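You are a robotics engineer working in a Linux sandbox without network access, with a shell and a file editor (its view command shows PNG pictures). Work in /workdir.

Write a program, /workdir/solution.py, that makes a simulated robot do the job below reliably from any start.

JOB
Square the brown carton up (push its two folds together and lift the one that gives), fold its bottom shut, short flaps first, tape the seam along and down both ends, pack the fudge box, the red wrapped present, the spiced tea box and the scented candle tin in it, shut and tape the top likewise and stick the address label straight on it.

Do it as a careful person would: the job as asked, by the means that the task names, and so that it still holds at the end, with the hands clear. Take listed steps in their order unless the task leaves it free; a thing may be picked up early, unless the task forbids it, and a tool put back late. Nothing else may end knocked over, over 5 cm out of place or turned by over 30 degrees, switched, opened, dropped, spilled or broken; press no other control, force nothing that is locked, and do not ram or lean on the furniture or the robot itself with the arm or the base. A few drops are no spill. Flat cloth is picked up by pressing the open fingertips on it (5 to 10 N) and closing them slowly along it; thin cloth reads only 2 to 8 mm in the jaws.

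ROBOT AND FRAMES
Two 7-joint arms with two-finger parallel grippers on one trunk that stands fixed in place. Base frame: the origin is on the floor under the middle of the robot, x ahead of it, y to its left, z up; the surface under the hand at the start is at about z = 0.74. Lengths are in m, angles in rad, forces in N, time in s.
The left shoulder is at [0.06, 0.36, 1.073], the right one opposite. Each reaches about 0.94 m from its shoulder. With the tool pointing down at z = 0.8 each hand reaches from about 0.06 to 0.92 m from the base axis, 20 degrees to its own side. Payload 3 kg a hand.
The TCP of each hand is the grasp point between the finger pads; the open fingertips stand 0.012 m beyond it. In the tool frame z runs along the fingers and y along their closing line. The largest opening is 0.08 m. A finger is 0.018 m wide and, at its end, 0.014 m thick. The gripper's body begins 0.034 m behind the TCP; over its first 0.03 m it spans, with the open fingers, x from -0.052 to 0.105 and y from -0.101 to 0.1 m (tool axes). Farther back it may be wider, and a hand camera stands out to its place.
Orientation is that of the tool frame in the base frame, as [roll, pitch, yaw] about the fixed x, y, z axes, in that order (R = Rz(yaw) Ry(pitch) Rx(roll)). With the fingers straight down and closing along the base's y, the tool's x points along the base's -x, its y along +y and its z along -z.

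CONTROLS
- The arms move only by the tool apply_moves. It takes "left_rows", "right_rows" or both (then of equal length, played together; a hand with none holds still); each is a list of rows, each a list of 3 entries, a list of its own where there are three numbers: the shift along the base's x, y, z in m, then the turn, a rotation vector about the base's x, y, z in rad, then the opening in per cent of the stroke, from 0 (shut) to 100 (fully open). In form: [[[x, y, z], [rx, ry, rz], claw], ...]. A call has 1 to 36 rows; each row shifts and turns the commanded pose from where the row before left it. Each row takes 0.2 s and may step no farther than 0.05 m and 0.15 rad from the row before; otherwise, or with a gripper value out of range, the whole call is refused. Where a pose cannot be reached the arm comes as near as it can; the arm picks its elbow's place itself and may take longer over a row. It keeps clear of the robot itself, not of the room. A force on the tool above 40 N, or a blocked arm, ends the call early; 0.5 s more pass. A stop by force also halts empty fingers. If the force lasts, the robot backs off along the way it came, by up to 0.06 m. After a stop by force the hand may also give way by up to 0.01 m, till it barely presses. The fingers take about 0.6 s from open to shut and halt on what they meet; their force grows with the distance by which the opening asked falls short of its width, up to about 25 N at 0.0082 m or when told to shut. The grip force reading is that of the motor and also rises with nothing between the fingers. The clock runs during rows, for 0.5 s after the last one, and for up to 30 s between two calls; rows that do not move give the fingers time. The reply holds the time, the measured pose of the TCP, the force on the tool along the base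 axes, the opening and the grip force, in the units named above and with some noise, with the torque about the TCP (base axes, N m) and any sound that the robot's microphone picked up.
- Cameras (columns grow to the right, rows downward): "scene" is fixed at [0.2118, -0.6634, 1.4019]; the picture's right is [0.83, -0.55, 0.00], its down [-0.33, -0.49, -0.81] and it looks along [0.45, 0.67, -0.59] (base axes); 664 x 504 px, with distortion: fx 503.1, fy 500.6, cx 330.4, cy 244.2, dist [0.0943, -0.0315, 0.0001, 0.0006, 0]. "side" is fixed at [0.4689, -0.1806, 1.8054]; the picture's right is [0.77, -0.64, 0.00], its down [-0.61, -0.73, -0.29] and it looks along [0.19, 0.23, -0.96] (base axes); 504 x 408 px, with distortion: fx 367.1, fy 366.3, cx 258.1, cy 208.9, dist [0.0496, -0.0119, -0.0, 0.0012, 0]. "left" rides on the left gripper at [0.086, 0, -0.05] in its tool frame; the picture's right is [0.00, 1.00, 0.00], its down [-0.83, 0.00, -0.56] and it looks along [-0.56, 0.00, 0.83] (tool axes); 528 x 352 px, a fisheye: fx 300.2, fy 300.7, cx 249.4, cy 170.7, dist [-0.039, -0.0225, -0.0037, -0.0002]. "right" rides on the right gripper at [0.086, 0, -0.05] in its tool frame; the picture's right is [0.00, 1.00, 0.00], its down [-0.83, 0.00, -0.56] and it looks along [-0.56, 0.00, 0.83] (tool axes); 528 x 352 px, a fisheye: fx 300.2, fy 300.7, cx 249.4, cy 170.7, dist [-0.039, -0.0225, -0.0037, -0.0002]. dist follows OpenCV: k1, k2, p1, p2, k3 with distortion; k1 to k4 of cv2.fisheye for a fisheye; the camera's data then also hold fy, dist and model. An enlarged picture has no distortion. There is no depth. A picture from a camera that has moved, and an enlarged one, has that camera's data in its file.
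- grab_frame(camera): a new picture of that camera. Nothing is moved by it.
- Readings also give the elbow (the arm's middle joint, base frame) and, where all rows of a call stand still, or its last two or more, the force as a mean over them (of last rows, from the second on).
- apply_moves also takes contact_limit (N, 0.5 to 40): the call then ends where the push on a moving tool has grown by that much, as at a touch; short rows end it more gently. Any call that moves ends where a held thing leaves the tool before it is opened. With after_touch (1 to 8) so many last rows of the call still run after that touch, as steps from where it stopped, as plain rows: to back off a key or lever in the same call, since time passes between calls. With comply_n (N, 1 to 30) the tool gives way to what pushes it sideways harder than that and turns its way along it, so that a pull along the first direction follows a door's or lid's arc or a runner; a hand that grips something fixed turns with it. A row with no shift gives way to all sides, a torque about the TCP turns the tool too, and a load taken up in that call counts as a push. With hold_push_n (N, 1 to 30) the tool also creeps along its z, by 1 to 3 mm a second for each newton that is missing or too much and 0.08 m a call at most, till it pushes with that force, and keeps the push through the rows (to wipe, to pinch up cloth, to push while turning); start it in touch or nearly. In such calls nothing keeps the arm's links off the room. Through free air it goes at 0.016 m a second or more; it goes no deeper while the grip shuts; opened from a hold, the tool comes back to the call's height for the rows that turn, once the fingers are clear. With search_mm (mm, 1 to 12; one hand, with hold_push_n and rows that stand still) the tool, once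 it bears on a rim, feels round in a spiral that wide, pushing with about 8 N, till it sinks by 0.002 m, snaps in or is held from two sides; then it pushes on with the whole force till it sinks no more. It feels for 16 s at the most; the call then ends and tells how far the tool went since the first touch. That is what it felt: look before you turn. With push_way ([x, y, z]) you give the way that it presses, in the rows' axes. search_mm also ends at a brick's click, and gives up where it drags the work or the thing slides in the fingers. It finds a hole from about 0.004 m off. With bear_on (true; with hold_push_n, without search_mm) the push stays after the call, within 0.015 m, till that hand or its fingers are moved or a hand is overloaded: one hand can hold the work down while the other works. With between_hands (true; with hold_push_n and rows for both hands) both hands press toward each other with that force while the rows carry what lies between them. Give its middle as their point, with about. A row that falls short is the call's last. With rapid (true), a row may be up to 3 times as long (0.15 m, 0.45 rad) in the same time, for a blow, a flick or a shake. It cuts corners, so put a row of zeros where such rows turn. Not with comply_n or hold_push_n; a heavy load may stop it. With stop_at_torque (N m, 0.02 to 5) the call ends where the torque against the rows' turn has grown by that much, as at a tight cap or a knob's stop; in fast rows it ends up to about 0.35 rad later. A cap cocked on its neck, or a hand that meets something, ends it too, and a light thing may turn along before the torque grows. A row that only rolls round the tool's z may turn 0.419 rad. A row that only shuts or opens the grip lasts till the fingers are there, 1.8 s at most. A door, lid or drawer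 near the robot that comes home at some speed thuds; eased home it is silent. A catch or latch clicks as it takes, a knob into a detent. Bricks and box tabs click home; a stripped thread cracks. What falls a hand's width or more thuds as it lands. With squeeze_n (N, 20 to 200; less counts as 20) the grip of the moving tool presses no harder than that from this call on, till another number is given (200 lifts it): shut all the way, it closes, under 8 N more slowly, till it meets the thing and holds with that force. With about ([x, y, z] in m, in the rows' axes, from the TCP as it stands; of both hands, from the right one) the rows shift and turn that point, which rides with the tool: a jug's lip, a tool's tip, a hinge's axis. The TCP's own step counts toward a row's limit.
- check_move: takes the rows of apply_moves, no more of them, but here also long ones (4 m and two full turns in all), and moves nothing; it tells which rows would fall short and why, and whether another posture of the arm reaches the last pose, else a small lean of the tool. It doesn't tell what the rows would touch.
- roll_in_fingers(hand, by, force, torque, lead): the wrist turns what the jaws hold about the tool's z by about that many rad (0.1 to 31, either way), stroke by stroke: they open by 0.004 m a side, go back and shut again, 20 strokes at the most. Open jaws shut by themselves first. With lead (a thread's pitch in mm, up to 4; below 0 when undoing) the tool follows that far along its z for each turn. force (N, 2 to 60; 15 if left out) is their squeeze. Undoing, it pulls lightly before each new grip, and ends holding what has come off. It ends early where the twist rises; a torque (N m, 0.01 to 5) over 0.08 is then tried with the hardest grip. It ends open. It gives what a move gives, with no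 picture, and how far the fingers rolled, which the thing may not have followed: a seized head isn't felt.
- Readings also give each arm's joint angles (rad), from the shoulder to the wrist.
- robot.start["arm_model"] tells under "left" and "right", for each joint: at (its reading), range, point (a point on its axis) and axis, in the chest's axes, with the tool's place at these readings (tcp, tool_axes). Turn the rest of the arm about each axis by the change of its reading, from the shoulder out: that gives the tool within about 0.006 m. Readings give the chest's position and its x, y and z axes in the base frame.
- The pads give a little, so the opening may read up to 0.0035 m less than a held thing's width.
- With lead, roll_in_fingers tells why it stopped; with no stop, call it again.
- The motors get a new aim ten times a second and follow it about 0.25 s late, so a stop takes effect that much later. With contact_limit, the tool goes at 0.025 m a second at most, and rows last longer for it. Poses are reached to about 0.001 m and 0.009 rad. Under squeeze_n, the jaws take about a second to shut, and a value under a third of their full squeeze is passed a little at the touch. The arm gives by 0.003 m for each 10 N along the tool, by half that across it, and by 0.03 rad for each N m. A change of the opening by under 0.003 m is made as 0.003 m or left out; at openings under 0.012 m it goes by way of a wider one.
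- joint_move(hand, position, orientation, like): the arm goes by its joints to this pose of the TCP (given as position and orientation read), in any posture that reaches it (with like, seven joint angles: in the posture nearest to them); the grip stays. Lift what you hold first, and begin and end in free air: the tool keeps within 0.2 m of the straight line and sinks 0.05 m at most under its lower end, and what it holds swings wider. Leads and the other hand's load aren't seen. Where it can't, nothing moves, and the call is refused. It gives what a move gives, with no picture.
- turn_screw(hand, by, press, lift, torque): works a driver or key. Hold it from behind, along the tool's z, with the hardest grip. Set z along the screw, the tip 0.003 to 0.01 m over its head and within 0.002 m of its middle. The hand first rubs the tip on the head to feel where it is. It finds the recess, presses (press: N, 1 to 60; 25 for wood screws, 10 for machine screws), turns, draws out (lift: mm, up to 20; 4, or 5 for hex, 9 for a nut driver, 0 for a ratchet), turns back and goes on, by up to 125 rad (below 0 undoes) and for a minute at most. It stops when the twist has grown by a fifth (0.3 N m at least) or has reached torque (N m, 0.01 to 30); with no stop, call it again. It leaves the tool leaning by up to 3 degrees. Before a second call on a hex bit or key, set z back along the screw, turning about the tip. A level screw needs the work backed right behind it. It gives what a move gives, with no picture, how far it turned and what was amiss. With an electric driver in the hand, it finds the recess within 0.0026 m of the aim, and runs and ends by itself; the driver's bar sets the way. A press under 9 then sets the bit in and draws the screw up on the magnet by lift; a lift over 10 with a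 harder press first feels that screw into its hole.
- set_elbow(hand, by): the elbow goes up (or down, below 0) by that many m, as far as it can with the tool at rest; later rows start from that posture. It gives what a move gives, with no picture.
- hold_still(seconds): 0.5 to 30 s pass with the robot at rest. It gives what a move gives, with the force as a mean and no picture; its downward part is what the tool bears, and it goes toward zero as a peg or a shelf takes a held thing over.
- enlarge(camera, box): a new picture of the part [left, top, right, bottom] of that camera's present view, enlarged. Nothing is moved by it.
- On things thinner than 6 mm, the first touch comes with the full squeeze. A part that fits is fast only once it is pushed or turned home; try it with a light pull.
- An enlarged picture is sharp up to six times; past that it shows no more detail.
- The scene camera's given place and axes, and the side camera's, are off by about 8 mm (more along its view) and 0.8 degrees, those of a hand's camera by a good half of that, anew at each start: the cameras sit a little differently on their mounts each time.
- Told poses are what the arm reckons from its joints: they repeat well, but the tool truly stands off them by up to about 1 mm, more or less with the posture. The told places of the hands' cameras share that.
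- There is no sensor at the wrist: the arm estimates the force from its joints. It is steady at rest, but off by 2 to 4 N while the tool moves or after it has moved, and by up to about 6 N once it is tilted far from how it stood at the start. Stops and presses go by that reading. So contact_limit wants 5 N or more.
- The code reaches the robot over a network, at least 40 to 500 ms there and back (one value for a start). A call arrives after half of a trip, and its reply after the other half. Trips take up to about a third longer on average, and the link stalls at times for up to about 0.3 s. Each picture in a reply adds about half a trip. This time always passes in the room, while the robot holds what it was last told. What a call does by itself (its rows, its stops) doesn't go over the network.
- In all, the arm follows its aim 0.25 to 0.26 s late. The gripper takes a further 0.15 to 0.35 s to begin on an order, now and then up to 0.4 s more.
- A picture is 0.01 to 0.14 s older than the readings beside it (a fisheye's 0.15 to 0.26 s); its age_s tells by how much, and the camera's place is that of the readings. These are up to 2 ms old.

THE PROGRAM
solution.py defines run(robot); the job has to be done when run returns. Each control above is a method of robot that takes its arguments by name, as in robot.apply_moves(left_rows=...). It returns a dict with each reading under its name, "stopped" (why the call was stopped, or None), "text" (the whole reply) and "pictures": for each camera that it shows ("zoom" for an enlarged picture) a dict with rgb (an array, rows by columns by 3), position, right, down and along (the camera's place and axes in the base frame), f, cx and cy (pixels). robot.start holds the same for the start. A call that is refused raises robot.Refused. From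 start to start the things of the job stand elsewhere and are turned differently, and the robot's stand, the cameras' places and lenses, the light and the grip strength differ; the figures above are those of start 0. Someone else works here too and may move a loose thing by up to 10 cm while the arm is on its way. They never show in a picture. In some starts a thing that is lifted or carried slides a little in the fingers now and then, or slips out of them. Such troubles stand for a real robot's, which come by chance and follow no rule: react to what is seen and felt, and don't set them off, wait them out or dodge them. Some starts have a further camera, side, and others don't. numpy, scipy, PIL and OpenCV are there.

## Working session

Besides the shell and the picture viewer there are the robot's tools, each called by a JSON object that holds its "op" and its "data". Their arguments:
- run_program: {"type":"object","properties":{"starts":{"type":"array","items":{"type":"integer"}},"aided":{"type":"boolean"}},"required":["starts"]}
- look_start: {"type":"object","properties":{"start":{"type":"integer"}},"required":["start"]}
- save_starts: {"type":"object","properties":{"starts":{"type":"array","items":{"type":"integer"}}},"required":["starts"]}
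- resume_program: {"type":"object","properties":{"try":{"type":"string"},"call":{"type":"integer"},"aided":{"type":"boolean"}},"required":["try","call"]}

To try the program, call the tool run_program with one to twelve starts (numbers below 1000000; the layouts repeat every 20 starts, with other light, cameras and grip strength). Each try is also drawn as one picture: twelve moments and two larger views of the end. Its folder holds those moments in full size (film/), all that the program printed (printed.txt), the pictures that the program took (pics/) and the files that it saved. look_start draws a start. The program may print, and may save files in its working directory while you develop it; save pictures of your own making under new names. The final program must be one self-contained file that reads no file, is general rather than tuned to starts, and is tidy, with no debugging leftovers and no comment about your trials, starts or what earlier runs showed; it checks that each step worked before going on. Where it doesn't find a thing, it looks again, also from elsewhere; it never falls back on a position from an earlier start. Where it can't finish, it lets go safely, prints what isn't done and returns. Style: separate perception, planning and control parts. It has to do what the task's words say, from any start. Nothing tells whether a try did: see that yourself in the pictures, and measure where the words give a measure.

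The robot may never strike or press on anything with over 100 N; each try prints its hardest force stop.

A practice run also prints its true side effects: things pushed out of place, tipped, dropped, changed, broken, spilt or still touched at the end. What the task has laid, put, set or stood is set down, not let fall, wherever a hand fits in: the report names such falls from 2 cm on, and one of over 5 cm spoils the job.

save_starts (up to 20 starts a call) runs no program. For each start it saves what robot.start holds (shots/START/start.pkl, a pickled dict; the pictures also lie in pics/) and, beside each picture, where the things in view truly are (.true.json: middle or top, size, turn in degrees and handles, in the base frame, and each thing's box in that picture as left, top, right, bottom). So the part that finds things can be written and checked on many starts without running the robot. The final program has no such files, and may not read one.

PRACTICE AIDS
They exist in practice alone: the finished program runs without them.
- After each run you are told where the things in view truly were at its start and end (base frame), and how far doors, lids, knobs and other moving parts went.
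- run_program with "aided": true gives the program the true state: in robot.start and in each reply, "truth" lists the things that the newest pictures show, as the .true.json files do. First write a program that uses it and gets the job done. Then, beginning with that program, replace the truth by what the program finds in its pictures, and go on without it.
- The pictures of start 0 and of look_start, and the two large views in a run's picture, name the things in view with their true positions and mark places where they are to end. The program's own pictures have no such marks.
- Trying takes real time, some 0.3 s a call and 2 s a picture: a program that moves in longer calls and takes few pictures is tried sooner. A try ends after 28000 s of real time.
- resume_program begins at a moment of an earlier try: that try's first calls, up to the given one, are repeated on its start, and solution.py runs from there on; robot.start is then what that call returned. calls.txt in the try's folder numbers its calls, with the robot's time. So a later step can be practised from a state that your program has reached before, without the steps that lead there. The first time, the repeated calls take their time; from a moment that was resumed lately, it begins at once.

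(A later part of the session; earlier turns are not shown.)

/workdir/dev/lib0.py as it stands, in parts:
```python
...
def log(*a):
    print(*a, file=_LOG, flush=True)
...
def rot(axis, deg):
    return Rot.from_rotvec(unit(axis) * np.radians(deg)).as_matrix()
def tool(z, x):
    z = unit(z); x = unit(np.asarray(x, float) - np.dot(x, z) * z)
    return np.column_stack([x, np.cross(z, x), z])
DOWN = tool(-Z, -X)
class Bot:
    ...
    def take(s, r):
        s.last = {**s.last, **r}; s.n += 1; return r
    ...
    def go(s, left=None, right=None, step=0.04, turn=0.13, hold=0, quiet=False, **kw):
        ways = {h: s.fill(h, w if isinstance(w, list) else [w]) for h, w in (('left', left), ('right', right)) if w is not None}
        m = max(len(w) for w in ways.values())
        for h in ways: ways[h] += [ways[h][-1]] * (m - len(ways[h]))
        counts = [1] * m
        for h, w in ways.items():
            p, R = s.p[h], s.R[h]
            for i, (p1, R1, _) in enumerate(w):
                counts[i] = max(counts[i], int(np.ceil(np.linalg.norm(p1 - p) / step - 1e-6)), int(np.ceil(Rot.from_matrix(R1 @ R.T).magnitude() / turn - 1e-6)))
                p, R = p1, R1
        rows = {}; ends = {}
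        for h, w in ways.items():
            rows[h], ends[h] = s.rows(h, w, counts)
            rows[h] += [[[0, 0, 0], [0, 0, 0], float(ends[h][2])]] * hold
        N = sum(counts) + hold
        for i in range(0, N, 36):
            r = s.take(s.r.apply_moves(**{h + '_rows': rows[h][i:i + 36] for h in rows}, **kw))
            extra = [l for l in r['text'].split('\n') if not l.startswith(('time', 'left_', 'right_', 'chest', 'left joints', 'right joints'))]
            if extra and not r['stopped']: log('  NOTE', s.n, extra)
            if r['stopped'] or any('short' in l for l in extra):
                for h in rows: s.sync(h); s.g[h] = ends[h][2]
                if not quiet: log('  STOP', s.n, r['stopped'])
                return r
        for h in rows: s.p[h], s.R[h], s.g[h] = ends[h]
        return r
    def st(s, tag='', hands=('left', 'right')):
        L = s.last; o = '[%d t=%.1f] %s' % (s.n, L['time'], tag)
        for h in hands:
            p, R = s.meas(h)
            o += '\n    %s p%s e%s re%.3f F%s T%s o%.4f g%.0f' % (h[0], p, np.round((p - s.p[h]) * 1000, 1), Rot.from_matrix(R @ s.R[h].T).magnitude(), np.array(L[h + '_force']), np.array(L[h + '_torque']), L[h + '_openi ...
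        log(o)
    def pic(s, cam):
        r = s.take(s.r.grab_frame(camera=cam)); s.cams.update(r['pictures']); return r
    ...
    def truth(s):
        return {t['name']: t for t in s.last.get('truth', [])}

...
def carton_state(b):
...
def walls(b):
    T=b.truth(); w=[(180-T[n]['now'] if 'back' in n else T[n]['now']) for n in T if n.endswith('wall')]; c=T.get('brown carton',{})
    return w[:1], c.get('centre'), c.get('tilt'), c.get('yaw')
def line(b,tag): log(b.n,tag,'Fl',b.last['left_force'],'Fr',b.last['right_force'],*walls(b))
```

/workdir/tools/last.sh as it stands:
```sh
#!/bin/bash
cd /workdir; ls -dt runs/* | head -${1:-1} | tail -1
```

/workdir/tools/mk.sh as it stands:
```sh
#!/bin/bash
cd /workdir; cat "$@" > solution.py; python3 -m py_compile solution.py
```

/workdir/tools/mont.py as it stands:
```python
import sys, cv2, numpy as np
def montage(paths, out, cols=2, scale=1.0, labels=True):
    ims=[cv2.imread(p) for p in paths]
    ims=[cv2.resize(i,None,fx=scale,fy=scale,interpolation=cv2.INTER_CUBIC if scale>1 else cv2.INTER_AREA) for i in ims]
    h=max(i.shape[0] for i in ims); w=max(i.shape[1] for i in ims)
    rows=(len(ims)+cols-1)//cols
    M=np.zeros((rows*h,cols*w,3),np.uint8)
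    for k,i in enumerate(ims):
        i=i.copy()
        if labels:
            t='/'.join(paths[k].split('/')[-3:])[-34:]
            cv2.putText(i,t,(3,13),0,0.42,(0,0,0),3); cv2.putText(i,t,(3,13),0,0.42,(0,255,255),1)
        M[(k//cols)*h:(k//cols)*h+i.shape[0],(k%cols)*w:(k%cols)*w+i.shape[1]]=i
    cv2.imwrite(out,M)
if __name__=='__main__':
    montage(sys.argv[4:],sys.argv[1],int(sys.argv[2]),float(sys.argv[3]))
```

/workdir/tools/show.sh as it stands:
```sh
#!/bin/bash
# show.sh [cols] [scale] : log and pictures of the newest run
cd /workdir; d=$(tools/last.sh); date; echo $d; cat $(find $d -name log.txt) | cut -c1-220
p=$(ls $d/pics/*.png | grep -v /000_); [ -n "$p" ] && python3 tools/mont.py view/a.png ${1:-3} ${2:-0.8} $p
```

View /workdir/view/a.png

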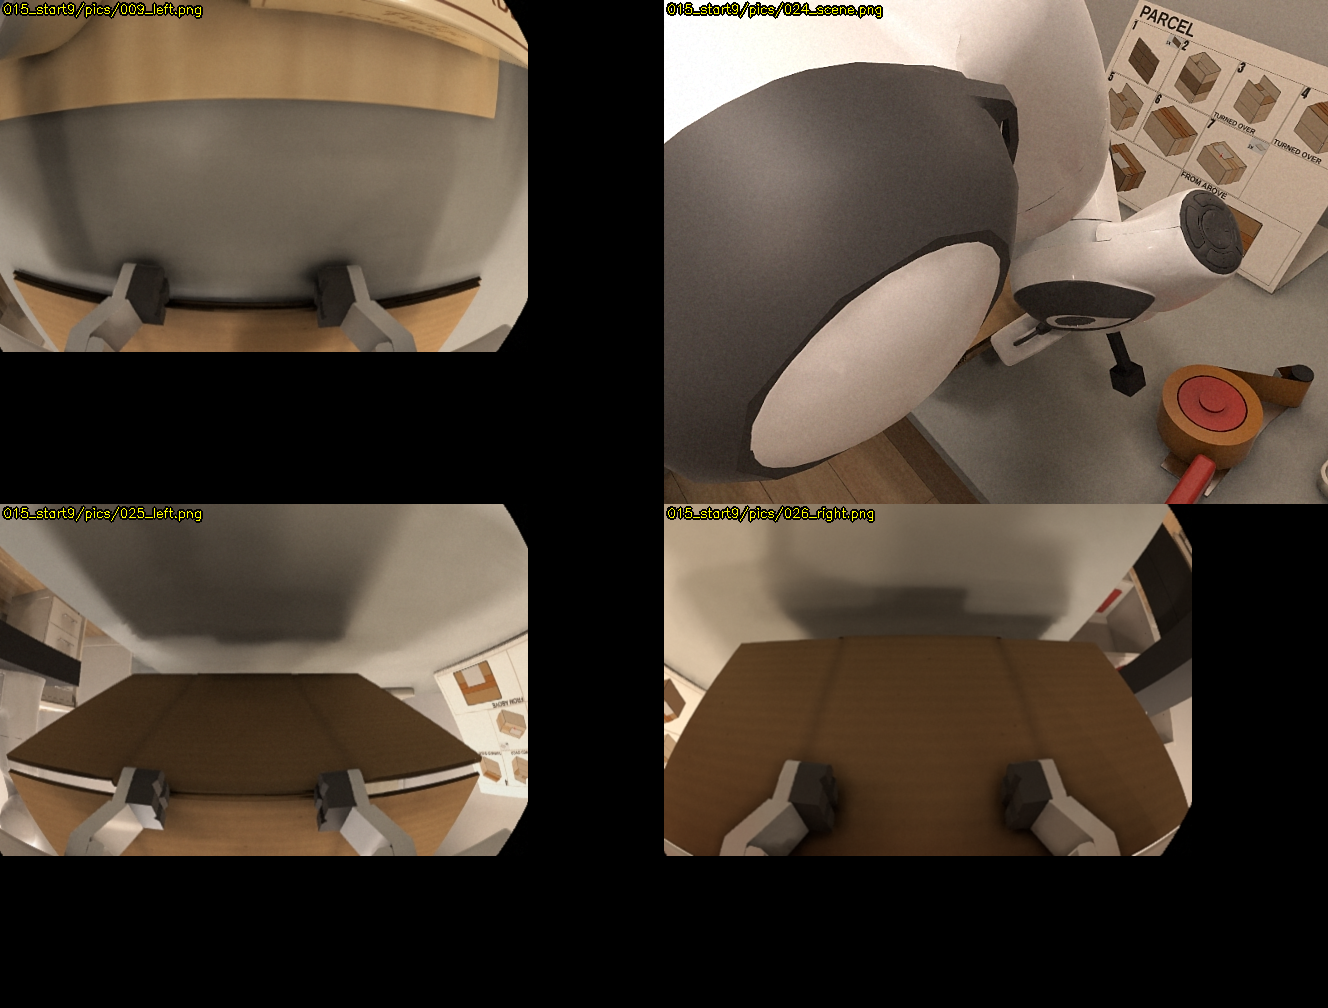

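```bash
cd /workdir; sed -i "s/'left joints', 'right joints'))/'left joints', 'right joints', 'stops so far'))/" dev/lib0.py
cat >> dev/lib0.py <<'E'
def foot(b):
    T=b.truth(); return T['brown carton'].get('foot_top_z'), [(n[13:],t['centre']) for n,t in T.items() if n.endswith('wall')]
E
cat > dev/e11.py <<'E'
def run(robot):
    b = Bot(robot); b.g=dict(left=70,right=70)
    b.pic('side')
    def both(f,**k): return b.go(**{h:f(h,b.p[h],b.R[h]) for h in ('left','right')},**k)
    sg=dict(left=1,right=-1)
    both(lambda h,p,R:(p-[0,sg[h]*0.008,-0.04],R),step=0.01); line(b,'up')
    for k in range(3):
        m=(b.p['left']+b.p['right'])/2; Q=rot(Y,30)
        both(lambda h,p,R:(m+Q@(p-m),Q@R),turn=0.06); line(b,'rot')
    b.pic('side'); log(foot(b)); b.st()
    z=walls(b)[1][2]
    both(lambda h,p,R:(p-[0,0,z-0.74-0.1265],R),step=0.008); line(b,'down'); log(foot(b))
    for depth in (0.012,0.024,0.036,0.048,0.06):
        both(lambda h,p,R:(p-[0,sg[h]*depth,0],R),step=0.008); line(b,'in %.3f'%depth); carton_state(b)
        both(lambda h,p,R:(p+[0,sg[h]*(depth+0.02),0],R),step=0.008); line(b,'   out')
        both(lambda h,p,R:(p-[0,sg[h]*0.02,0],R),step=0.008)
    b.pic('side'); b.pic('left'); b.pic('right')
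E
tools/mk.sh dev/lib0.py dev/e11.py
```

```text
(no output)
```

{"op": "resume_program", "data": {"try": "015_start9", "call": 18, "aided": true}}

```text
start 9: the program ran to its end; ended at 79 s after 25 calls; force stops 1, the hardest at 40 N; side effects: none; picture: runs/016_start9/film.png
truly, at the start (base frame, m): brown carton middle [0.624, -0.055, 0.742], turned -90.0 degrees; fudge box middle [0.627, 0.199, 0.761], turned -2.0 degrees; brown carton inside top [0.579, -0.055, 0.818], turned -90.0 degrees; red wrapped present middle [0.529, 0.293, 0.763], turned 0.0 degrees; spiced tea box middle [0.629, 0.291, 0.765], turned 3.0 degrees; scented candle tin middle [0.529, 0.199, 0.764], turned -90.0 degrees; address label middle [0.753, 0.21, 0.815], turned -90.0 degrees; brown carton back wall middle [0.624, -0.205, 0.751], turned to 178.0 degrees (shut 90.0, open 0.0); brown carton back top flap middle [0.713, -0.205, 0.751], turned to 0.0 degrees (shut 90.0, open 0.0); brown carton right wall middle [0.624, -0.24, 0.744], turned to 2.0 degrees (shut 90.0, open 0.0); brown carton right top flap middle [0.709, -0.24, 0.744], turned to -0.0 degrees (shut 90.0, open 0.0); plywood mat middle [0.579, 0.245, 0.743], turned -90.0 degrees; brown carton back bottom flap middle [0.535, -0.205, 0.751], turned to 0.0 degrees (shut 90.0, open 0.0); brown carton right bottom flap middle [0.539, -0.24, 0.744], turned to -0.0 degrees (shut 90.0, open 0.0); brown carton front top flap middle [0.713, -0.055, 0.742], turned to 0.0 degrees (shut 90.0, open 0.0); brown carton left wall middle [0.624, -0.02, 0.748], turned to 2.0 degrees (shut 90.0, open 0.0)
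truly, at the end (base frame, m): brown carton middle [0.496, -0.064, 0.866], turned -138.0 degrees; fudge box middle [0.627, 0.199, 0.761], turned -2.0 degrees; brown carton inside top [0.547, -0.122, 0.911], turned -138.0 degrees; red wrapped present middle [0.529, 0.293, 0.763], turned 0.0 degrees; spiced tea box middle [0.629, 0.291, 0.765], turned 3.0 degrees; scented candle tin middle [0.529, 0.199, 0.764], turned -90.0 degrees; address label middle [0.753, 0.21, 0.815], turned -90.0 degrees; brown carton back wall middle [0.605, -0.173, 0.866], turned to 86.4 degrees (shut 90.0, open 0.0); brown carton left wall middle [0.634, -0.044, 0.866], turned to 93.6 degrees (shut 90.0, open 0.0); brown carton back bottom flap middle [0.605, -0.173, 0.955], turned to 0.0 degrees (shut 90.0, open 0.0); brown carton back top flap middle [0.605, -0.173, 0.778], turned to 0.2 degrees (shut 90.0, open 0.0); brown carton right wall middle [0.467, -0.193, 0.866], turned to 93.6 degrees (shut 90.0, open 0.0); brown carton left bottom flap middle [0.634, -0.044, 0.951], turned to 0.0 degrees (shut 90.0, open 0.0); brown carton left top flap middle [0.634, -0.044, 0.782], turned to 0.0 degrees (shut 90.0, open 0.0); brown carton right bottom flap middle [0.467, -0.193, 0.951], turned to 0.0 degrees (shut 90.0, open 0.0); brown carton right top flap middle [0.467, -0.193, 0.782], turned to 0.4 degrees (shut 90.0, open 0.0)
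truly, parts that move: brown carton back wall turns from 90 (shut) to 0 (open) degrees: 178 at the start, 45.3 to 178 on the way, 86.4 at the end; brown carton back top flap turns from 90 (shut) to 0 (open) degrees: 0 at the start, 0 to 0.2 on the way, 0.2 at the end; brown carton right wall turns from 90 (shut) to 0 (open) degrees: 2 at the start, 2 to 134.7 on the way, 93.6 at the end; brown carton right top flap turns from 90 (shut) to 0 (open) degrees: -0 at the start, -0 to 0.4 on the way, 0.4 at the end; brown carton back bottom flap turns from 90 (shut) to 0 (open) degrees: 0 at the start, 0 to 0 on the way, 0 at the end; brown carton right bottom flap turns from 90 (shut) to 0 (open) degrees: -0 at the start, -0 to -0 on the way, 0 at the end; brown carton front top flap turns from 90 (shut) to 0 (open) degrees: 0 at the start, 0 to 0.2 on the way, 0.2 at the end; brown carton left wall turns from 90 (shut) to 0 (open) degrees: 2 at the start, 2 to 134.7 on the way, 93.6 at the end
```

```bash
cd /workdir; tools/show.sh 3 0.9
```

```text
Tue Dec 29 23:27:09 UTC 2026
runs/016_start9
2 up Fl [-0.8, 2.1, -0.6] Fr [-3.5, -1.5, 0.8] [87.8] [0.583, -0.075, 0.862] 22 -90.0
3 rot Fl [0.6, 1.0, -1.5] Fr [-4.9, -1.3, 1.5] [87.6] [0.559, -0.075, 0.869] 37 -101.0
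4 rot Fl [-0.3, 3.0, -1.8] Fr [-5.5, -2.2, 1.6] [88.1] [0.544, -0.075, 0.886] 63 -110.0
5 rot Fl [0.4, 2.6, 1.5] Fr [-2.6, -3.5, 0.0] [88.2] [0.539, -0.075, 0.907] 91 -113.0
([0.856, 0.958], [('right wall', [0.566, -0.21, 0.905]), ('left wall', [0.652, -0.003, 0.906]), ('back wall', [0.679, -0.138, 0.904])])
[6 t=44.0] 
    l p[0.5835 0.0421 0.9074] e[ 0.6  0.1 -1.7] re0.006 F[0.4 2.6 1.5] T[ 0.47  0.03 -0.11] o0.0562 g1
    r p[ 0.5867 -0.2332  0.9093] e[-0.4  0.   0.6] re0.006 F[-2.6 -3.5  0. ] T[-0.05 -0.06 -0.37] o0.0560 g0
7 down Fl [0.4, 2.6, 1.2] Fr [-5.9, -3.3, 1.4] [87.7] [0.538, -0.075, 0.868] 90 -112.0
([0.817, 0.918], [('right wall', [0.566, -0.21, 0.867]), ('left wall', [0.65, -0.003, 0.868]), ('back wall', [0.678, -0.138, 0.867])])
8 in 0.012 Fl [0.1, 3.3, 2.7] Fr [-3.8, -5.7, 3.3] [103.8] [0.536, -0.086, 0.868] 90 -114.0
    C[0.536, -0.086, 0.868] yaw-114.0 tilt90 bW=76.2 fb=0.0 ft=0.0 lW=103.8 lb=0.0 lt=0.0 rW=103.8 rb=0.0 rt=0.4
9    out Fl [0.5, -0.6, 2.6] Fr [-3.0, -0.7, 2.8] [67.6] [0.548, -0.059, 0.866] 90 -107.0
11 in 0.024 Fl [-1.7, 2.5, 1.3] Fr [-3.4, -5.1, 0.3] [118.9] [0.528, -0.095, 0.867] 90 -118.0
    C[0.528, -0.095, 0.867] yaw-118.0 tilt90 bW=61.1 fb=0.0 ft=0.1 lW=118.9 lb=0.0 lt=0.0 rW=118.9 rb=0.0 rt=0.4
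12    out Fl [0.7, -0.4, 0.8] Fr [-3.6, -1.5, 2.4] [76.1] [0.543, -0.064, 0.866] 90 -109.0
14 in 0.036 Fl [-1.3, 3.6, 3.7] Fr [-2.1, -6.5, 1.8] [130.9] [0.515, -0.099, 0.866] 90 -126.0
    C[0.515, -0.099, 0.866] yaw-126.0 tilt90 bW=49.1 fb=0.0 ft=0.1 lW=130.9 lb=0.0 lt=0.0 rW=130.9 rb=0.0 rt=0.4
15    out Fl [0.2, 1.6, 3.1] Fr [-2.5, -3.2, 0.6] [87.3] [0.539, -0.072, 0.866] 90 -111.0
17 in 0.048 Fl [1.4, 1.6, 0.9] Fr [-2.2, -3.8, 2.7] [133.4] [0.496, -0.093, 0.866] 90 -140.0
    C[0.496, -0.093, 0.866] yaw-140.0 tilt90 bW=46.6 bb=0.0 bt=0.1 lW=133.4 lb=0.0 lt=0.0 rW=133.4 rb=0.0 rt=0.4
18    out Fl [0.0, 1.8, 1.7] Fr [-4.2, -2.8, 2.0] [90.5] [0.508, -0.059, 0.866] 90 -132.0
20 in 0.060 Fl [1.5, 3.0, 0.0] Fr [-4.4, -6.7, 0.4] [134.7] [0.481, -0.083, 0.867] 90 -153.0
    C[0.481, -0.083, 0.867] yaw-153.0 tilt90 bW=45.3 bb=0.0 bt=0.2 fb=0.0 ft=0.2 lW=134.7 lb=0.0 lt=0.0 rW=134.7
21    out Fl [-0.6, 1.1, 2.5] Fr [-4.1, -1.9, 1.3] [93.6] [0.496, -0.064, 0.866] 90 -138.0
```

View /workdir/view/a.png

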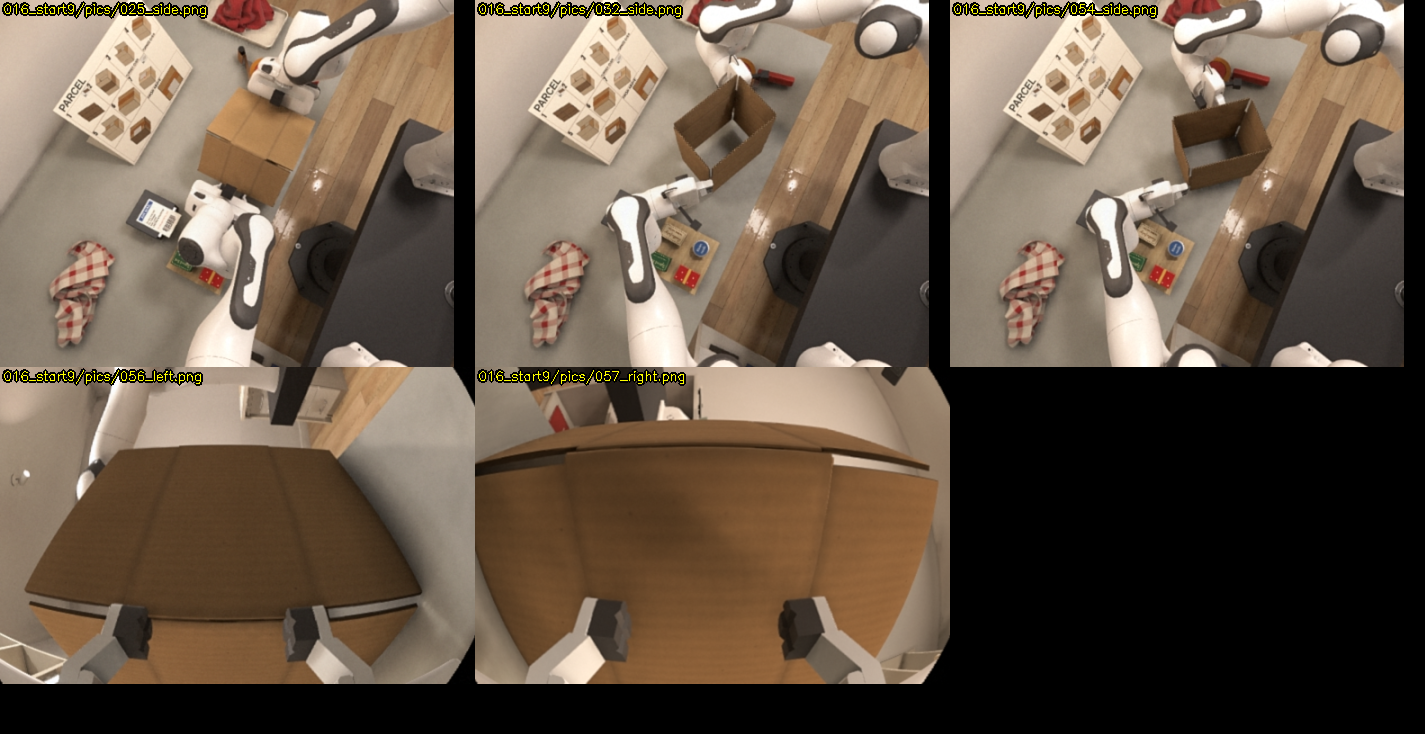

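```bash
cd /workdir; cat >> dev/lib0.py <<'E'
def true_box(b):
    """centre (z = upper long hinge), unit u from right wall to left wall"""
    T=b.truth(); f=T['brown carton']; c=np.array(f['centre']); a=np.radians(f['yaw']); u=-np.array([np.cos(a),np.sin(a),0])
    ins=np.array(T['brown carton inside']['top']) if 'brown carton inside' in T else None
    if 'brown carton back wall' in T: m=(c+T['brown carton back wall']['centre'])/2
    else: m=ins.copy()
    m[2]=c[2]+0.0505
    return m,u
def arc(hinge,inward,r,deg):
    """point on the outer face of a flap and that face's normal"""
    t=np.radians(deg); d=np.sin(t)*inward+np.cos(t)*Z; n=-np.cos(t)*inward+np.sin(t)*Z
    return hinge+r*d+0.00175*n, n
E
cat > dev/e12.py <<'E'
def run(robot):
    b = Bot(robot); b.g=dict(left=70,right=70)
    b.go(left=(b.p['left']+[0.02,0.03,0.0],),right=(b.p['right']+[0.02,-0.03,0.0],))
    b.go(left=(b.p['left']+[0,0,0.2],),right=(b.p['right']+[0,0,0.2],))
    b.go(left=([0.6,0.15,1.1],DOWN,0),right=([0.5,-0.35,1.1],DOWN,0)); b.pic('side'); carton_state(b)
    m,u=true_box(b); log(m,u); v=np.cross(Z,u)
    def at(deg,r,off=0):
        o={}
        for h,s in (('left',1),('right',-1)):
            inward=-s*u; R=tool(inward-Z,v)
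            p,n=arc(m+s*0.10825*u-[0,0,0.004],inward,r,deg)
            # lowest corner of the shut fingertips against the face
            y=R[:,1]; sup=0.012*abs(R[:,2]@n)+0.014*abs(y@n)
            o[h]=(p+n*(sup+off),R,0)
        return o
    a=at(0,0.04,0.02); b.go(**{h:(p+[0,0,0.12],R,g) for h,(p,R,g) in a.items()}); b.go(**a); b.st('ready'); carton_state(b)
    last=0
    for top in (40,90,120,135,145):
        seq=[at(d,np.interp(d,[0,90],[0.04,0.032])) for d in np.linspace(last,top,int((top-last)/10)+2)]
        b.go(**{h:[s[h] for s in seq] for h in ('left','right')},hold=2); line(b,'fold %d'%top); carton_state(b)
        if top==135: b.pic('side'); b.pic('left')
        last=max(top-60,0)
        seq=[at(d,np.interp(d,[0,90],[0.04,0.032]),0.004) for d in np.linspace(top,last,5)]
        b.go(**{h:[s[h] for s in seq] for h in ('left','right')},hold=2); line(b,'   back'); carton_state(b)
    b.go(left=(b.p['left']+[0,0,0.15],),right=(b.p['right']+[0,0,0.15],)); b.pic('side'); carton_state(b)
E
tools/mk.sh dev/lib0.py dev/e12.py; tail -4 runs/016_start9/calls.txt
```

```text
40 77.0 s apply_moves
41 77.5 s grab_frame
42 78.2 s grab_frame
43 78.9 s grab_frame
```

{"op": "resume_program", "data": {"try": "016_start9", "call": 39, "aided": true}}

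```text
start 9: the program ran to its end; ended at 122 s after 20 calls; force stops 1, the hardest at 40 N; side effects: none; picture: runs/017_start9/film.png
truly, at the start (base frame, m): brown carton middle [0.624, -0.055, 0.742], turned -90.0 degrees; fudge box middle [0.627, 0.199, 0.761], turned -2.0 degrees; brown carton inside top [0.579, -0.055, 0.818], turned -90.0 degrees; red wrapped present middle [0.529, 0.293, 0.763], turned 0.0 degrees; spiced tea box middle [0.629, 0.291, 0.765], turned 3.0 degrees; scented candle tin middle [0.529, 0.199, 0.764], turned -90.0 degrees; address label middle [0.753, 0.21, 0.815], turned -90.0 degrees; brown carton back wall middle [0.624, -0.205, 0.751], turned to 178.0 degrees (shut 90.0, open 0.0); brown carton back top flap middle [0.713, -0.205, 0.751], turned to 0.0 degrees (shut 90.0, open 0.0); brown carton right wall middle [0.624, -0.24, 0.744], turned to 2.0 degrees (shut 90.0, open 0.0); brown carton right top flap middle [0.709, -0.24, 0.744], turned to -0.0 degrees (shut 90.0, open 0.0); plywood mat middle [0.579, 0.245, 0.743], turned -90.0 degrees; brown carton back bottom flap middle [0.535, -0.205, 0.751], turned to 0.0 degrees (shut 90.0, open 0.0); brown carton right bottom flap middle [0.539, -0.24, 0.744], turned to -0.0 degrees (shut 90.0, open 0.0); brown carton front top flap middle [0.713, -0.055, 0.742], turned to 0.0 degrees (shut 90.0, open 0.0); brown carton left wall middle [0.624, -0.02, 0.748], turned to 2.0 degrees (shut 90.0, open 0.0)
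truly, at the end (base frame, m): brown carton middle [0.498, -0.065, 0.866], turned -134.0 degrees; fudge box middle [0.627, 0.2, 0.761], turned -2.0 degrees; brown carton inside top [0.553, -0.119, 0.911], turned -134.0 degrees; red wrapped present middle [0.529, 0.293, 0.763], turned 0.0 degrees; spiced tea box middle [0.629, 0.291, 0.765], turned 3.0 degrees; scented candle tin middle [0.529, 0.199, 0.764], turned -90.0 degrees; address label middle [0.763, 0.221, 0.815], turned -97.0 degrees; brown carton right bottom flap middle [0.5, -0.176, 0.922], turned to 77.4 degrees (shut 90.0, open 0.0); brown carton left bottom flap middle [0.601, -0.067, 0.919], turned to 81.2 degrees (shut 90.0, open 0.0); brown carton front bottom flap middle [0.498, -0.066, 0.955], turned to 1.3 degrees (shut 90.0, open 0.0); brown carton back bottom flap middle [0.603, -0.177, 0.955], turned to -0.0 degrees (shut 90.0, open 0.0); brown carton right wall middle [0.473, -0.201, 0.866], turned to 87.5 degrees (shut 90.0, open 0.0); brown carton left wall middle [0.629, -0.041, 0.866], turned to 87.5 degrees (shut 90.0, open 0.0); brown carton back wall middle [0.603, -0.177, 0.866], turned to 92.5 degrees (shut 90.0, open 0.0); brown carton right top flap middle [0.473, -0.201, 0.782], turned to 0.4 degrees (shut 90.0, open 0.0); brown carton left top flap middle [0.629, -0.041, 0.782], turned to 0.0 degrees (shut 90.0, open 0.0)
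truly, parts that move: brown carton back wall turns from 90 (shut) to 0 (open) degrees: 178 at the start, 45.3 to 178 on the way, 92.5 at the end; brown carton back top flap turns from 90 (shut) to 0 (open) degrees: 0 at the start, 0 to 2.3 on the way, 0.5 at the end; brown carton right wall turns from 90 (shut) to 0 (open) degrees: 2 at the start, 2 to 134.7 on the way, 87.5 at the end; brown carton right top flap turns from 90 (shut) to 0 (open) degrees: -0 at the start, -0 to 0.4 on the way, 0.4 at the end; brown carton back bottom flap turns from 90 (shut) to 0 (open) degrees: 0 at the start, 0 to 0 on the way, -0 at the end; brown carton right bottom flap turns from 90 (shut) to 0 (open) degrees: -0 at the start, -0 to 135.1 on the way, 77.4 at the end; brown carton front top flap turns from 90 (shut) to 0 (open) degrees: 0 at the start, -0.5 to 1.3 on the way, 1.3 at the end; brown carton left wall turns from 90 (shut) to 0 (open) degrees: 2 at the start, 2 to 134.7 on the way, 87.5 at the end
```

```bash
cd /workdir; tools/show.sh 2 1
```

```text
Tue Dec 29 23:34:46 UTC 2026
runs/017_start9
    C[0.496, -0.064, 0.866] yaw-138.0 tilt90 bW=86.4 bb=0.0 fb=0.0 lW=93.6 lb=0.0 lt=0.0 rW=93.6 rb=0.0 rt=0.4
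[ 0.5505 -0.1185  0.9165] [ 0.7431  0.6691 -0.    ]
[6 t=88.9] ready
    l p[ 0.6607 -0.0197  0.9534] e[-0.1 -0.5  0.9] re0.003 F[ 0.5 -0.5  1. ] T[ 0.1   0.04 -0.11] o0.0000 g26
    r p[ 0.4406 -0.2172  0.9512] e[ 0.4  0.6 -1.3] re0.005 F[-2.1 -0.7  2.5] T[ 0.03  0.1  -0.15] o0.0000 g23
    C[0.496, -0.064, 0.866] yaw-138.0 tilt90 bW=86.4 bb=0.0 bt=0.2 fb=0.0 ft=0.2 lW=93.6 lb=0.0 lt=0.0 rW=93.6 rb=0.0 rt=0.4
7 fold 40 Fl [7.6, 4.7, 0.3] Fr [-8.0, -5.0, 2.6] [89.8] [0.504, -0.056, 0.868] 90 -138.0
    C[0.504, -0.056, 0.868] yaw-138.0 tilt90 bW=90.2 bb=-0.0 bt=0.3 fb=0.0 ft=0.4 lW=89.8 lb=46.9 lt=0.0 rW=89.8 rb=37.1 rt=0.4
8    back Fl [2.1, -1.0, 2.9] Fr [-1.1, 0.7, 3.6] [89.4] [0.503, -0.057, 0.866] 90 -138.0
    C[0.503, -0.057, 0.866] yaw-138.0 tilt90 bW=90.6 bb=-0.0 bt=0.3 fb=0.0 ft=0.4 lW=89.4 lb=22.0 lt=0.0 rW=89.4 rb=16.8 rt=0.4
9 fold 90 Fl [9.0, 6.0, 6.0] Fr [-10.0, -5.7, 13.1] [90.3] [0.506, -0.055, 0.866] 90 -137.0
    C[0.506, -0.055, 0.866] yaw-137.0 tilt90 bW=89.7 bb=-0.0 bt=0.5 fb=1.4 ft=0.9 lW=90.3 lb=85.0 lt=0.0 rW=90.3 rb=86.5 rt=0.4
10    back Fl [0.7, -1.6, 0.6] Fr [-1.5, 0.0, 2.1] [90.2] [0.505, -0.057, 0.866] 90 -136.0
    C[0.505, -0.057, 0.866] yaw-136.0 tilt90 bW=89.8 bb=-0.0 bt=0.6 fb=1.5 ft=0.9 lW=90.2 lb=43.7 lt=0.0 rW=90.2 rb=44.5 rt=0.4
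11 fold 120 Fl [3.3, -0.1, 6.3] Fr [-3.9, -0.5, 8.0] [89.0] [0.5, -0.063, 0.866] 90 -136.0
    C[0.5, -0.063, 0.866] yaw-136.0 tilt90 bW=91.0 bb=-0.0 bt=1.0 fb=1.6 ft=0.5 lW=89.0 lb=114.8 lt=0.0 rW=89.0 rb=117.2 rt=0.4
12    back Fl [1.1, 0.1, 0.2] Fr [-1.6, 0.7, 2.5] [89.0] [0.498, -0.065, 0.866] 90 -135.0
    C[0.498, -0.065, 0.866] yaw-135.0 tilt90 bW=91.0 bb=-0.0 bt=1.2 fb=1.5 ft=0.6 lW=89.0 lb=60.7 lt=0.0 rW=89.0 rb=62.3 rt=0.4
13 fold 135 Fl [-3.1, -0.7, 26.6] Fr [2.9, 4.4, 24.9] [87.9] [0.499, -0.064, 0.866] 90 -135.0
    C[0.499, -0.064, 0.866] yaw-135.0 tilt90 bW=92.1 bb=-0.0 bt=1.6 fb=1.4 ft=0.3 lW=87.9 lb=119.1 lt=0.0 rW=87.9 rb=134.9 rt=0.4
16    back Fl [1.7, -1.1, 0.0] Fr [-4.1, 0.2, 1.3] [87.6] [0.499, -0.064, 0.866] 90 -134.0
    C[0.499, -0.064, 0.866] yaw-134.0 tilt90 bW=92.4 bb=-0.0 bt=1.4 fb=1.1 ft=0.3 lW=87.6 lb=74.4 lt=0.0 rW=87.6 rb=76.2 rt=0.4
  STOP 17 stopped in row 11 (right hand): the force on the tool passed its limit at 40 N (the readings are from after the stop); the commanded pose is now the measured one
17 fold 145 Fl [0.4, -0.6, 6.4] Fr [-3.9, 3.2, 12.3] [88.3] [0.5, -0.067, 0.866] 90 -135.0
    C[0.5, -0.067, 0.866] yaw-135.0 tilt90 bW=91.7 bb=-0.0 bt=2.3 fb=1.4 ft=-0.5 lW=88.3 lb=119.0 lt=0.0 rW=88.3 rb=123.7 rt=0.4
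18    back Fl [0.0, -2.8, 1.9] Fr [-1.3, 0.8, 1.2] [87.5] [0.498, -0.065, 0.866] 90 -134.0
    C[0.498, -0.065, 0.866] yaw-134.0 tilt90 bW=92.5 bb=-0.0 bt=0.5 fb=1.3 ft=1.3 lW=87.5 lb=81.8 lt=0.0 rW=87.5 rb=84.6 rt=0.4
    C[0.498, -0.065, 0.866] yaw-134.0 tilt90 bW=92.5 bb=-0.0 bt=0.5 fb=1.3 ft=1.3 lW=87.5 lb=81.2 lt=0.0 rW=87.5 rb=77.4 rt=0.4
```

View /workdir/view/a.png

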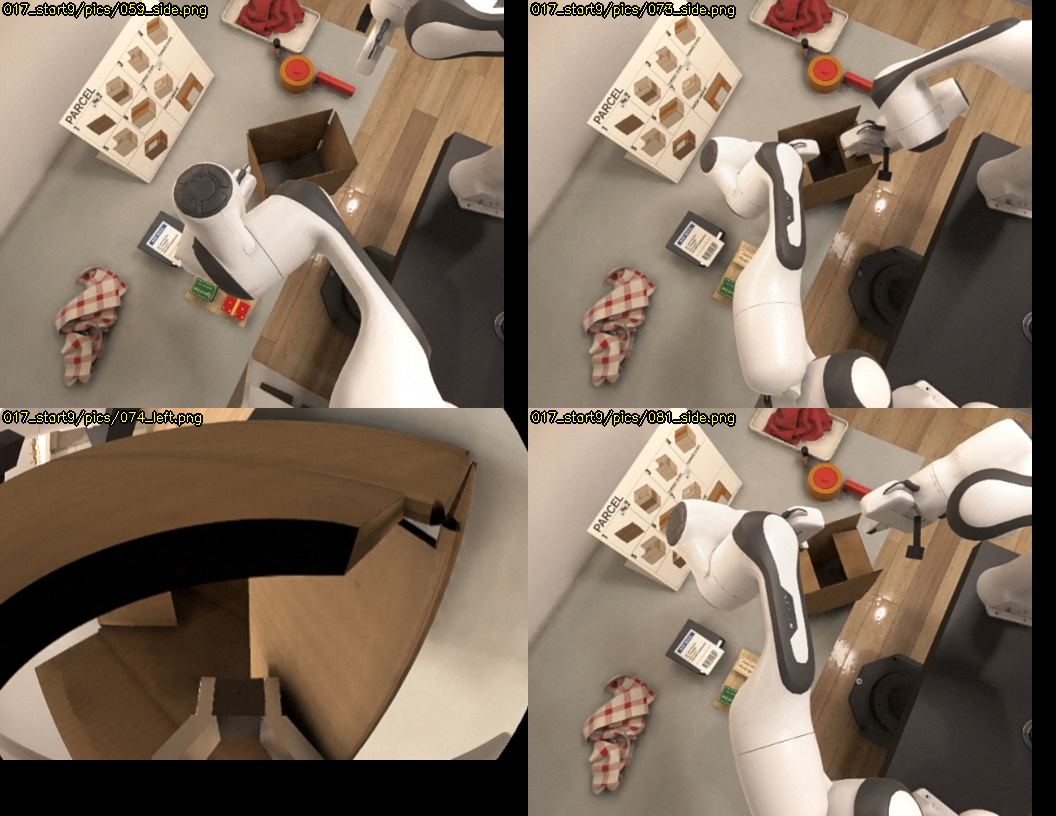

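```bash
cd /workdir; cat > dev/e13.py <<'E'
def run(robot):
    b = Bot(robot); b.g=dict(left=0,right=0)
    b.pic('side')
    m,u=true_box(b); v=np.cross(Z,u); log(m,u)
    R=tool(-Z,-u); p=m+0.07325*v+[0,0,0.06]
    b.go(right=([0.5,-0.4,1.1],DOWN,0),left=(p+[0,0,0.1],R,40))
    b.go(left=(p,)); b.go(left=(None,None,0),hold=2); b.st('pinch',['left'])
    b.go(left=(p+[0,0,0.02],),step=0.01,hold=2); carton_state(b)
    q=np.array([0.62,-0.1+0.07325,p[2]])
    b.go(left=(q+[0,0,0.02],DOWN),step=0.02,turn=0.08); b.go(left=(q,),step=0.01); b.go(left=(None,None,40),hold=2)
    b.go(left=(q+[0,0,0.1],)); b.go(left=(q+[0,0.15,0.1],)); b.pic('side'); carton_state(b)
    m,u=true_box(b); v=np.cross(Z,u); log(m,u)
    def at(deg,r,off=0):
        o={}
        for h,s in (('left',1),('right',-1)):
            inward=-s*v; R=tool(0.7*inward-Z,-u)
            p,n=arc(m+s*0.07325*v,inward,r,deg)
            y=R[:,1]; sup=0.012*abs(R[:,2]@n)+0.014*abs(y@n)
            o[h]=(p+n*(sup+off),R,0)
        return o
    rr=lambda d:np.interp(d,[0,60,90],[0.055,0.04,0.035])
    a=at(0,0.055,0.015); b.go(**{h:(p+[0,0,0.08],R,g) for h,(p,R,g) in a.items()}); b.go(**a); b.st('ready'); carton_state(b)
    for d in (10,20,30,45,60,75,85,92):
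        b.go(**at(d,rr(d)),step=0.008,hold=2); line(b,'fold %d'%d); carton_state(b)
    b.pic('side')
    b.take(robot.hold_still(seconds=5)); line(b,'held')
    for d in (75,60,40,25): b.go(**at(d,rr(d),0.003),step=0.008,hold=2); line(b,'back %d'%d); carton_state(b)
    b.go(left=(b.p['left']+[0,0.05,0.15],),right=(b.p['right']+[0,-0.05,0.15],)); b.pic('side'); carton_state(b)
E
tools/mk.sh dev/lib0.py dev/e13.py; tail -2 runs/017_start9/calls.txt
```

```text
58 121.0 s apply_moves
59 121.6 s grab_frame
```

{"op": "resume_program", "data": {"try": "017_start9", "call": 58, "aided": true}}

```text
start 9: the program ran to its end; ended at 178 s after 29 calls; force stops 10, the hardest at 52 N; side effects: none; picture: runs/018_start9/film.png
truly, at the start (base frame, m): brown carton middle [0.624, -0.055, 0.742], turned -90.0 degrees; fudge box middle [0.627, 0.199, 0.761], turned -2.0 degrees; brown carton inside top [0.579, -0.055, 0.818], turned -90.0 degrees; red wrapped present middle [0.529, 0.293, 0.763], turned 0.0 degrees; spiced tea box middle [0.629, 0.291, 0.765], turned 3.0 degrees; scented candle tin middle [0.529, 0.199, 0.764], turned -90.0 degrees; address label middle [0.753, 0.21, 0.815], turned -90.0 degrees; brown carton back wall middle [0.624, -0.205, 0.751], turned to 178.0 degrees (shut 90.0, open 0.0); brown carton back top flap middle [0.713, -0.205, 0.751], turned to 0.0 degrees (shut 90.0, open 0.0); brown carton right wall middle [0.624, -0.24, 0.744], turned to 2.0 degrees (shut 90.0, open 0.0); brown carton right top flap middle [0.709, -0.24, 0.744], turned to -0.0 degrees (shut 90.0, open 0.0); plywood mat middle [0.579, 0.245, 0.743], turned -90.0 degrees; brown carton back bottom flap middle [0.535, -0.205, 0.751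], turned to 0.0 degrees (shut 90.0, open 0.0); brown carton right bottom flap middle [0.539, -0.24, 0.744], turned to -0.0 degrees (shut 90.0, open 0.0); brown carton front top flap middle [0.713, -0.055, 0.742], turned to 0.0 degrees (shut 90.0, open 0.0); brown carton left wall middle [0.624, -0.02, 0.748], turned to 2.0 degrees (shut 90.0, open 0.0)
truly, at the end (base frame, m): brown carton middle [0.625, -0.01, 0.866], turned 175.0 degrees; fudge box middle [0.627, 0.2, 0.761], turned -2.0 degrees; brown carton inside top [0.619, -0.086, 0.911], turned 175.0 degrees; red wrapped present middle [0.529, 0.293, 0.763], turned 0.0 degrees; spiced tea box middle [0.629, 0.291, 0.765], turned 3.0 degrees; scented candle tin middle [0.529, 0.199, 0.764], turned -90.0 degrees; address label middle [0.763, 0.221, 0.815], turned -97.0 degrees; brown carton front bottom flap middle [0.625, -0.01, 0.955], turned to 0.9 degrees (shut 90.0, open 0.0); brown carton back bottom flap middle [0.606, -0.162, 0.955], turned to 0.8 degrees (shut 90.0, open 0.0); brown carton left bottom flap middle [0.691, -0.091, 0.926], turned to 71.0 degrees (shut 90.0, open 0.0); brown carton right bottom flap middle [0.541, -0.081, 0.922], turned to 76.5 degrees (shut 90.0, open 0.0); brown carton back wall middle [0.606, -0.162, 0.866], turned to 92.5 degrees (shut 90.0, open 0.0); brown carton right wall middle [0.504, -0.077, 0.866], turned to 87.5 degrees (shut 90.0, open 0.0); brown carton left wall middle [0.727, -0.096, 0.866], turned to 87.5 degrees (shut 90.0, open 0.0); brown carton front top flap middle [0.625, -0.011, 0.778], turned to 1.2 degrees (shut 90.0, open 0.0); brown carton back top flap middle [0.606, -0.161, 0.778], turned to 1.6 degrees (shut 90.0, open 0.0)
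truly, parts that move: brown carton back wall turns from 90 (shut) to 0 (open) degrees: 178 at the start, 86.4 to 178 on the way, 92.5 at the end; brown carton back top flap turns from 90 (shut) to 0 (open) degrees: 0 at the start, -1.3 to 1.6 on the way, 1.6 at the end; brown carton right wall turns from 90 (shut) to 0 (open) degrees: 2 at the start, 2 to 93.6 on the way, 87.5 at the end; brown carton right top flap turns from 90 (shut) to 0 (open) degrees: -0 at the start, -0 to 0.4 on the way, 0.4 at the end; brown carton back bottom flap turns from 90 (shut) to 0 (open) degrees: 0 at the start, 0 to 12 on the way, 0.8 at the end; brown carton right bottom flap turns from 90 (shut) to 0 (open) degrees: -0 at the start, -0 to 135.1 on the way, 76.5 at the end; brown carton front top flap turns from 90 (shut) to 0 (open) degrees: 0 at the start, 0 to 2.2 on the way, 1.2 at the end; brown carton left wall turns from 90 (shut) to 0 (open) degrees: 2 at the start, 2 to 93.6 on the way, 87.5 at the end
```

```bash
cd /workdir; tools/show.sh 2 1
```

```text
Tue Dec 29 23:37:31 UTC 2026
runs/018_start9
[ 0.5505 -0.121   0.9165] [ 0.6947  0.7193 -0.    ]
[4 t=129.3] pinch
    l p[ 0.4978 -0.0713  0.9772] e[-0.  -1.2  0.7] re0.001 F[ 0.1 -1.5  1. ] T[ 0.17  0.05 -0.19] o0.0034 g33
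    C[0.5, -0.067, 0.886] yaw-134.0 tilt92 bW=92.6 bb=-0.0 fb=-2.1 ft=0.8 lW=87.4 lb=71.0 rW=87.4 rb=77.3 rt=0.4
    C[0.625, -0.029, 0.866] yaw180.0 tilt90 bW=92.6 bb=-0.0 fb=0.0 ft=0.8 lW=87.4 lb=71.0 rW=87.4 rb=77.3
[ 0.6215 -0.1055  0.9165] [ 1. -0. -0.]
[13 t=145.7] ready
    l p[0.622  0.0016 0.9721] e[ 0.5 -1.3  0.6] re0.004 F[ 1.8 -0.8  0.8] T[ 0.12  0.03 -0.15] o0.0000 g23
    r p[ 0.6212 -0.2148  0.9703] e[-0.3 -0.9 -1.2] re0.006 F[-4.5 -1.4  3.1] T[-0.01 -0.32 -0.29] o0.0000 g0
    C[0.625, -0.029, 0.866] yaw180.0 tilt90 bW=92.6 bb=-0.0 bt=0.9 fb=0.0 ft=0.8 lW=87.4 lb=71.0 rW=87.4 rb=77.3
14 fold 10 Fl [0.6, 11.1, 0.3] Fr [-3.4, -9.9, -0.1] [89.6] [0.627, -0.031, 0.867] 90 178.0
    C[0.627, -0.031, 0.867] yaw178.0 tilt90 bW=90.4 bb=9.4 bt=0.9 fb=7.6 ft=0.8 lW=89.6 lb=71.3 rW=89.6 rb=77.3
15 fold 20 Fl [1.5, 24.9, 2.2] Fr [-3.4, -22.7, 1.2] [89.7] [0.629, -0.032, 0.866] 90 177.0
    C[0.629, -0.032, 0.866] yaw177.0 tilt90 bW=90.3 bb=9.7 bt=0.9 fb=8.2 ft=0.8 lW=89.7 lb=71.6 rW=89.7 rb=77.3
  STOP 16 stopped in row 3 (left hand): the force on the tool passed its limit at 40 N (the readings are from after the stop); the commanded pose is now the measured one
16 fold 30 Fl [2.9, 7.0, 5.4] Fr [-2.2, -8.6, 1.0] [89.7] [0.633, -0.033, 0.866] 90 177.0
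    C[0.633, -0.033, 0.866] yaw177.0 tilt90 bW=90.3 bb=9.5 bt=0.8 fb=8.0 ft=0.8 lW=89.7 lb=71.8 rW=89.7 rb=77.2
  STOP 17 stopped in row 4 (left hand): the force on the tool passed its limit at 52 N (the readings are from after the stop); the commanded pose is now the measured one
17 fold 45 Fl [1.9, 7.4, 2.7] Fr [-3.6, -7.7, 3.0] [89.6] [0.636, -0.033, 0.866] 90 177.0
    C[0.636, -0.033, 0.866] yaw177.0 tilt90 bW=90.4 bb=9.8 bt=0.7 fb=7.9 ft=1.4 lW=89.6 lb=72.1 rW=89.6 rb=77.2
  STOP 18 stopped in row 4 (left hand): the force on the tool passed its limit at 51 N (the readings are from after the stop); the commanded pose is now the measured one
18 fold 60 Fl [2.5, 8.6, 0.1] Fr [-3.3, -7.4, 3.4] [89.6] [0.638, -0.033, 0.866] 90 177.0
    C[0.638, -0.033, 0.866] yaw177.0 tilt90 bW=90.4 bb=9.8 bt=0.4 fb=8.0 ft=1.8 lW=89.6 lb=72.3 rW=89.6 rb=77.2
  STOP 19 stopped in row 5 (left hand): the force on the tool passed its limit at 52 N (the readings are from after the stop); the commanded pose is now the measured one
19 fold 75 Fl [2.3, 6.5, 1.7] Fr [-2.9, -7.8, 3.0] [89.7] [0.641, -0.034, 0.866] 90 177.0
    C[0.641, -0.034, 0.866] yaw177.0 tilt90 bW=90.3 bb=9.9 bt=0.2 fb=8.2 ft=1.7 lW=89.6 lb=72.5 rW=89.6 rb=77.2
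  STOP 20 stopped in row 5 (right hand): the force on the tool passed its limit at 46 N (the readings are from after the stop); the commanded pose is now the measured one
20 fold 85 Fl [2.2, 10.2, 2.3] Fr [-1.7, -9.8, 3.7] [89.7] [0.643, -0.034, 0.866] 90 177.0
    C[0.643, -0.034, 0.866] yaw177.0 tilt90 bW=90.3 bb=10.1 bt=-1.3 fb=8.4 ft=2.0 lW=89.6 lb=72.8 rW=89.6 rb=77.2
  STOP 21 stopped in row 5 (right hand): the force on the tool passed its limit at 46 N (the readings are from after the stop); the commanded pose is now the measured one
21 fold 92 Fl [0.1, 8.2, 5.5] Fr [-2.1, -9.7, 1.7] [89.6] [0.645, -0.035, 0.866] 90 177.0
    C[0.645, -0.035, 0.866] yaw177.0 tilt90 bW=90.4 bb=10.4 bt=-1.3 fb=8.6 ft=1.9 lW=89.6 lb=73.1 rW=89.6 rb=77.2
23 held Fl [0.7, 8.3, 4.2] Fr [-0.6, -9.1, 1.3] [89.6] [0.645, -0.035, 0.866] 90 177.0
  STOP 24 stopped in row 5 (left hand): the force on the tool passed its limit at 43 N (the readings are from after the stop); the commanded pose is now the measured one
24 back 75 Fl [1.6, 10.6, -2.5] Fr [-2.7, -9.7, -0.8] [89.6] [0.647, -0.033, 0.868] 91 177.0
    C[0.647, -0.033, 0.868] yaw177.0 tilt91 bW=90.4 bb=11.0 bt=-0.7 fb=8.9 ft=1.1 lW=89.6 lb=74.0 rW=89.6 rb=77.3
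  STOP 25 stopped in row 5 (right hand): the force on the tool passed its limit at 46 N (the readings are from after the stop); the commanded pose is now the measured one
25 back 60 Fl [0.6, 9.7, 1.5] Fr [-5.9, -9.4, 0.8] [89.6] [0.645, -0.035, 0.866] 90 177.0
    C[0.645, -0.035, 0.866] yaw177.0 tilt90 bW=90.4 bb=11.2 bt=0.9 fb=9.1 ft=1.5 lW=89.6 lb=74.3 rW=89.6 rb=77.3
  STOP 26 stopped in row 6 (right hand): the force on the tool passed its limit at 51 N (the readings are from after the stop); the commanded pose is now the measured one
26 back 40 Fl [1.7, 7.4, 0.3] Fr [-2.8, -9.1, 2.9] [89.7] [0.639, -0.033, 0.866] 90 177.0
    C[0.639, -0.033, 0.866] yaw177.0 tilt90 bW=90.3 bb=11.4 bt=0.9 fb=9.5 ft=2.2 lW=89.7 lb=74.6 rW=89.7 rb=77.4
27 back 25 Fl [2.2, 32.2, -2.9] Fr [-2.5, -33.4, 1.8] [89.7] [0.631, -0.028, 0.871] 91 176.0
    C[0.631, -0.028, 0.871] yaw176.0 tilt91 bW=90.3 bb=12.0 bt=0.8 fb=10.6 ft=1.4 lW=89.7 lb=75.1 rW=89.7 rb=77.5
  NOTE 28 ['heard: thud']
    C[0.625, -0.01, 0.866] yaw175.0 tilt90 bW=92.5 bb=0.8 bt=1.6 fb=0.9 ft=1.2 lW=87.5 lb=71.0 rW=87.5 rb=76.5
```

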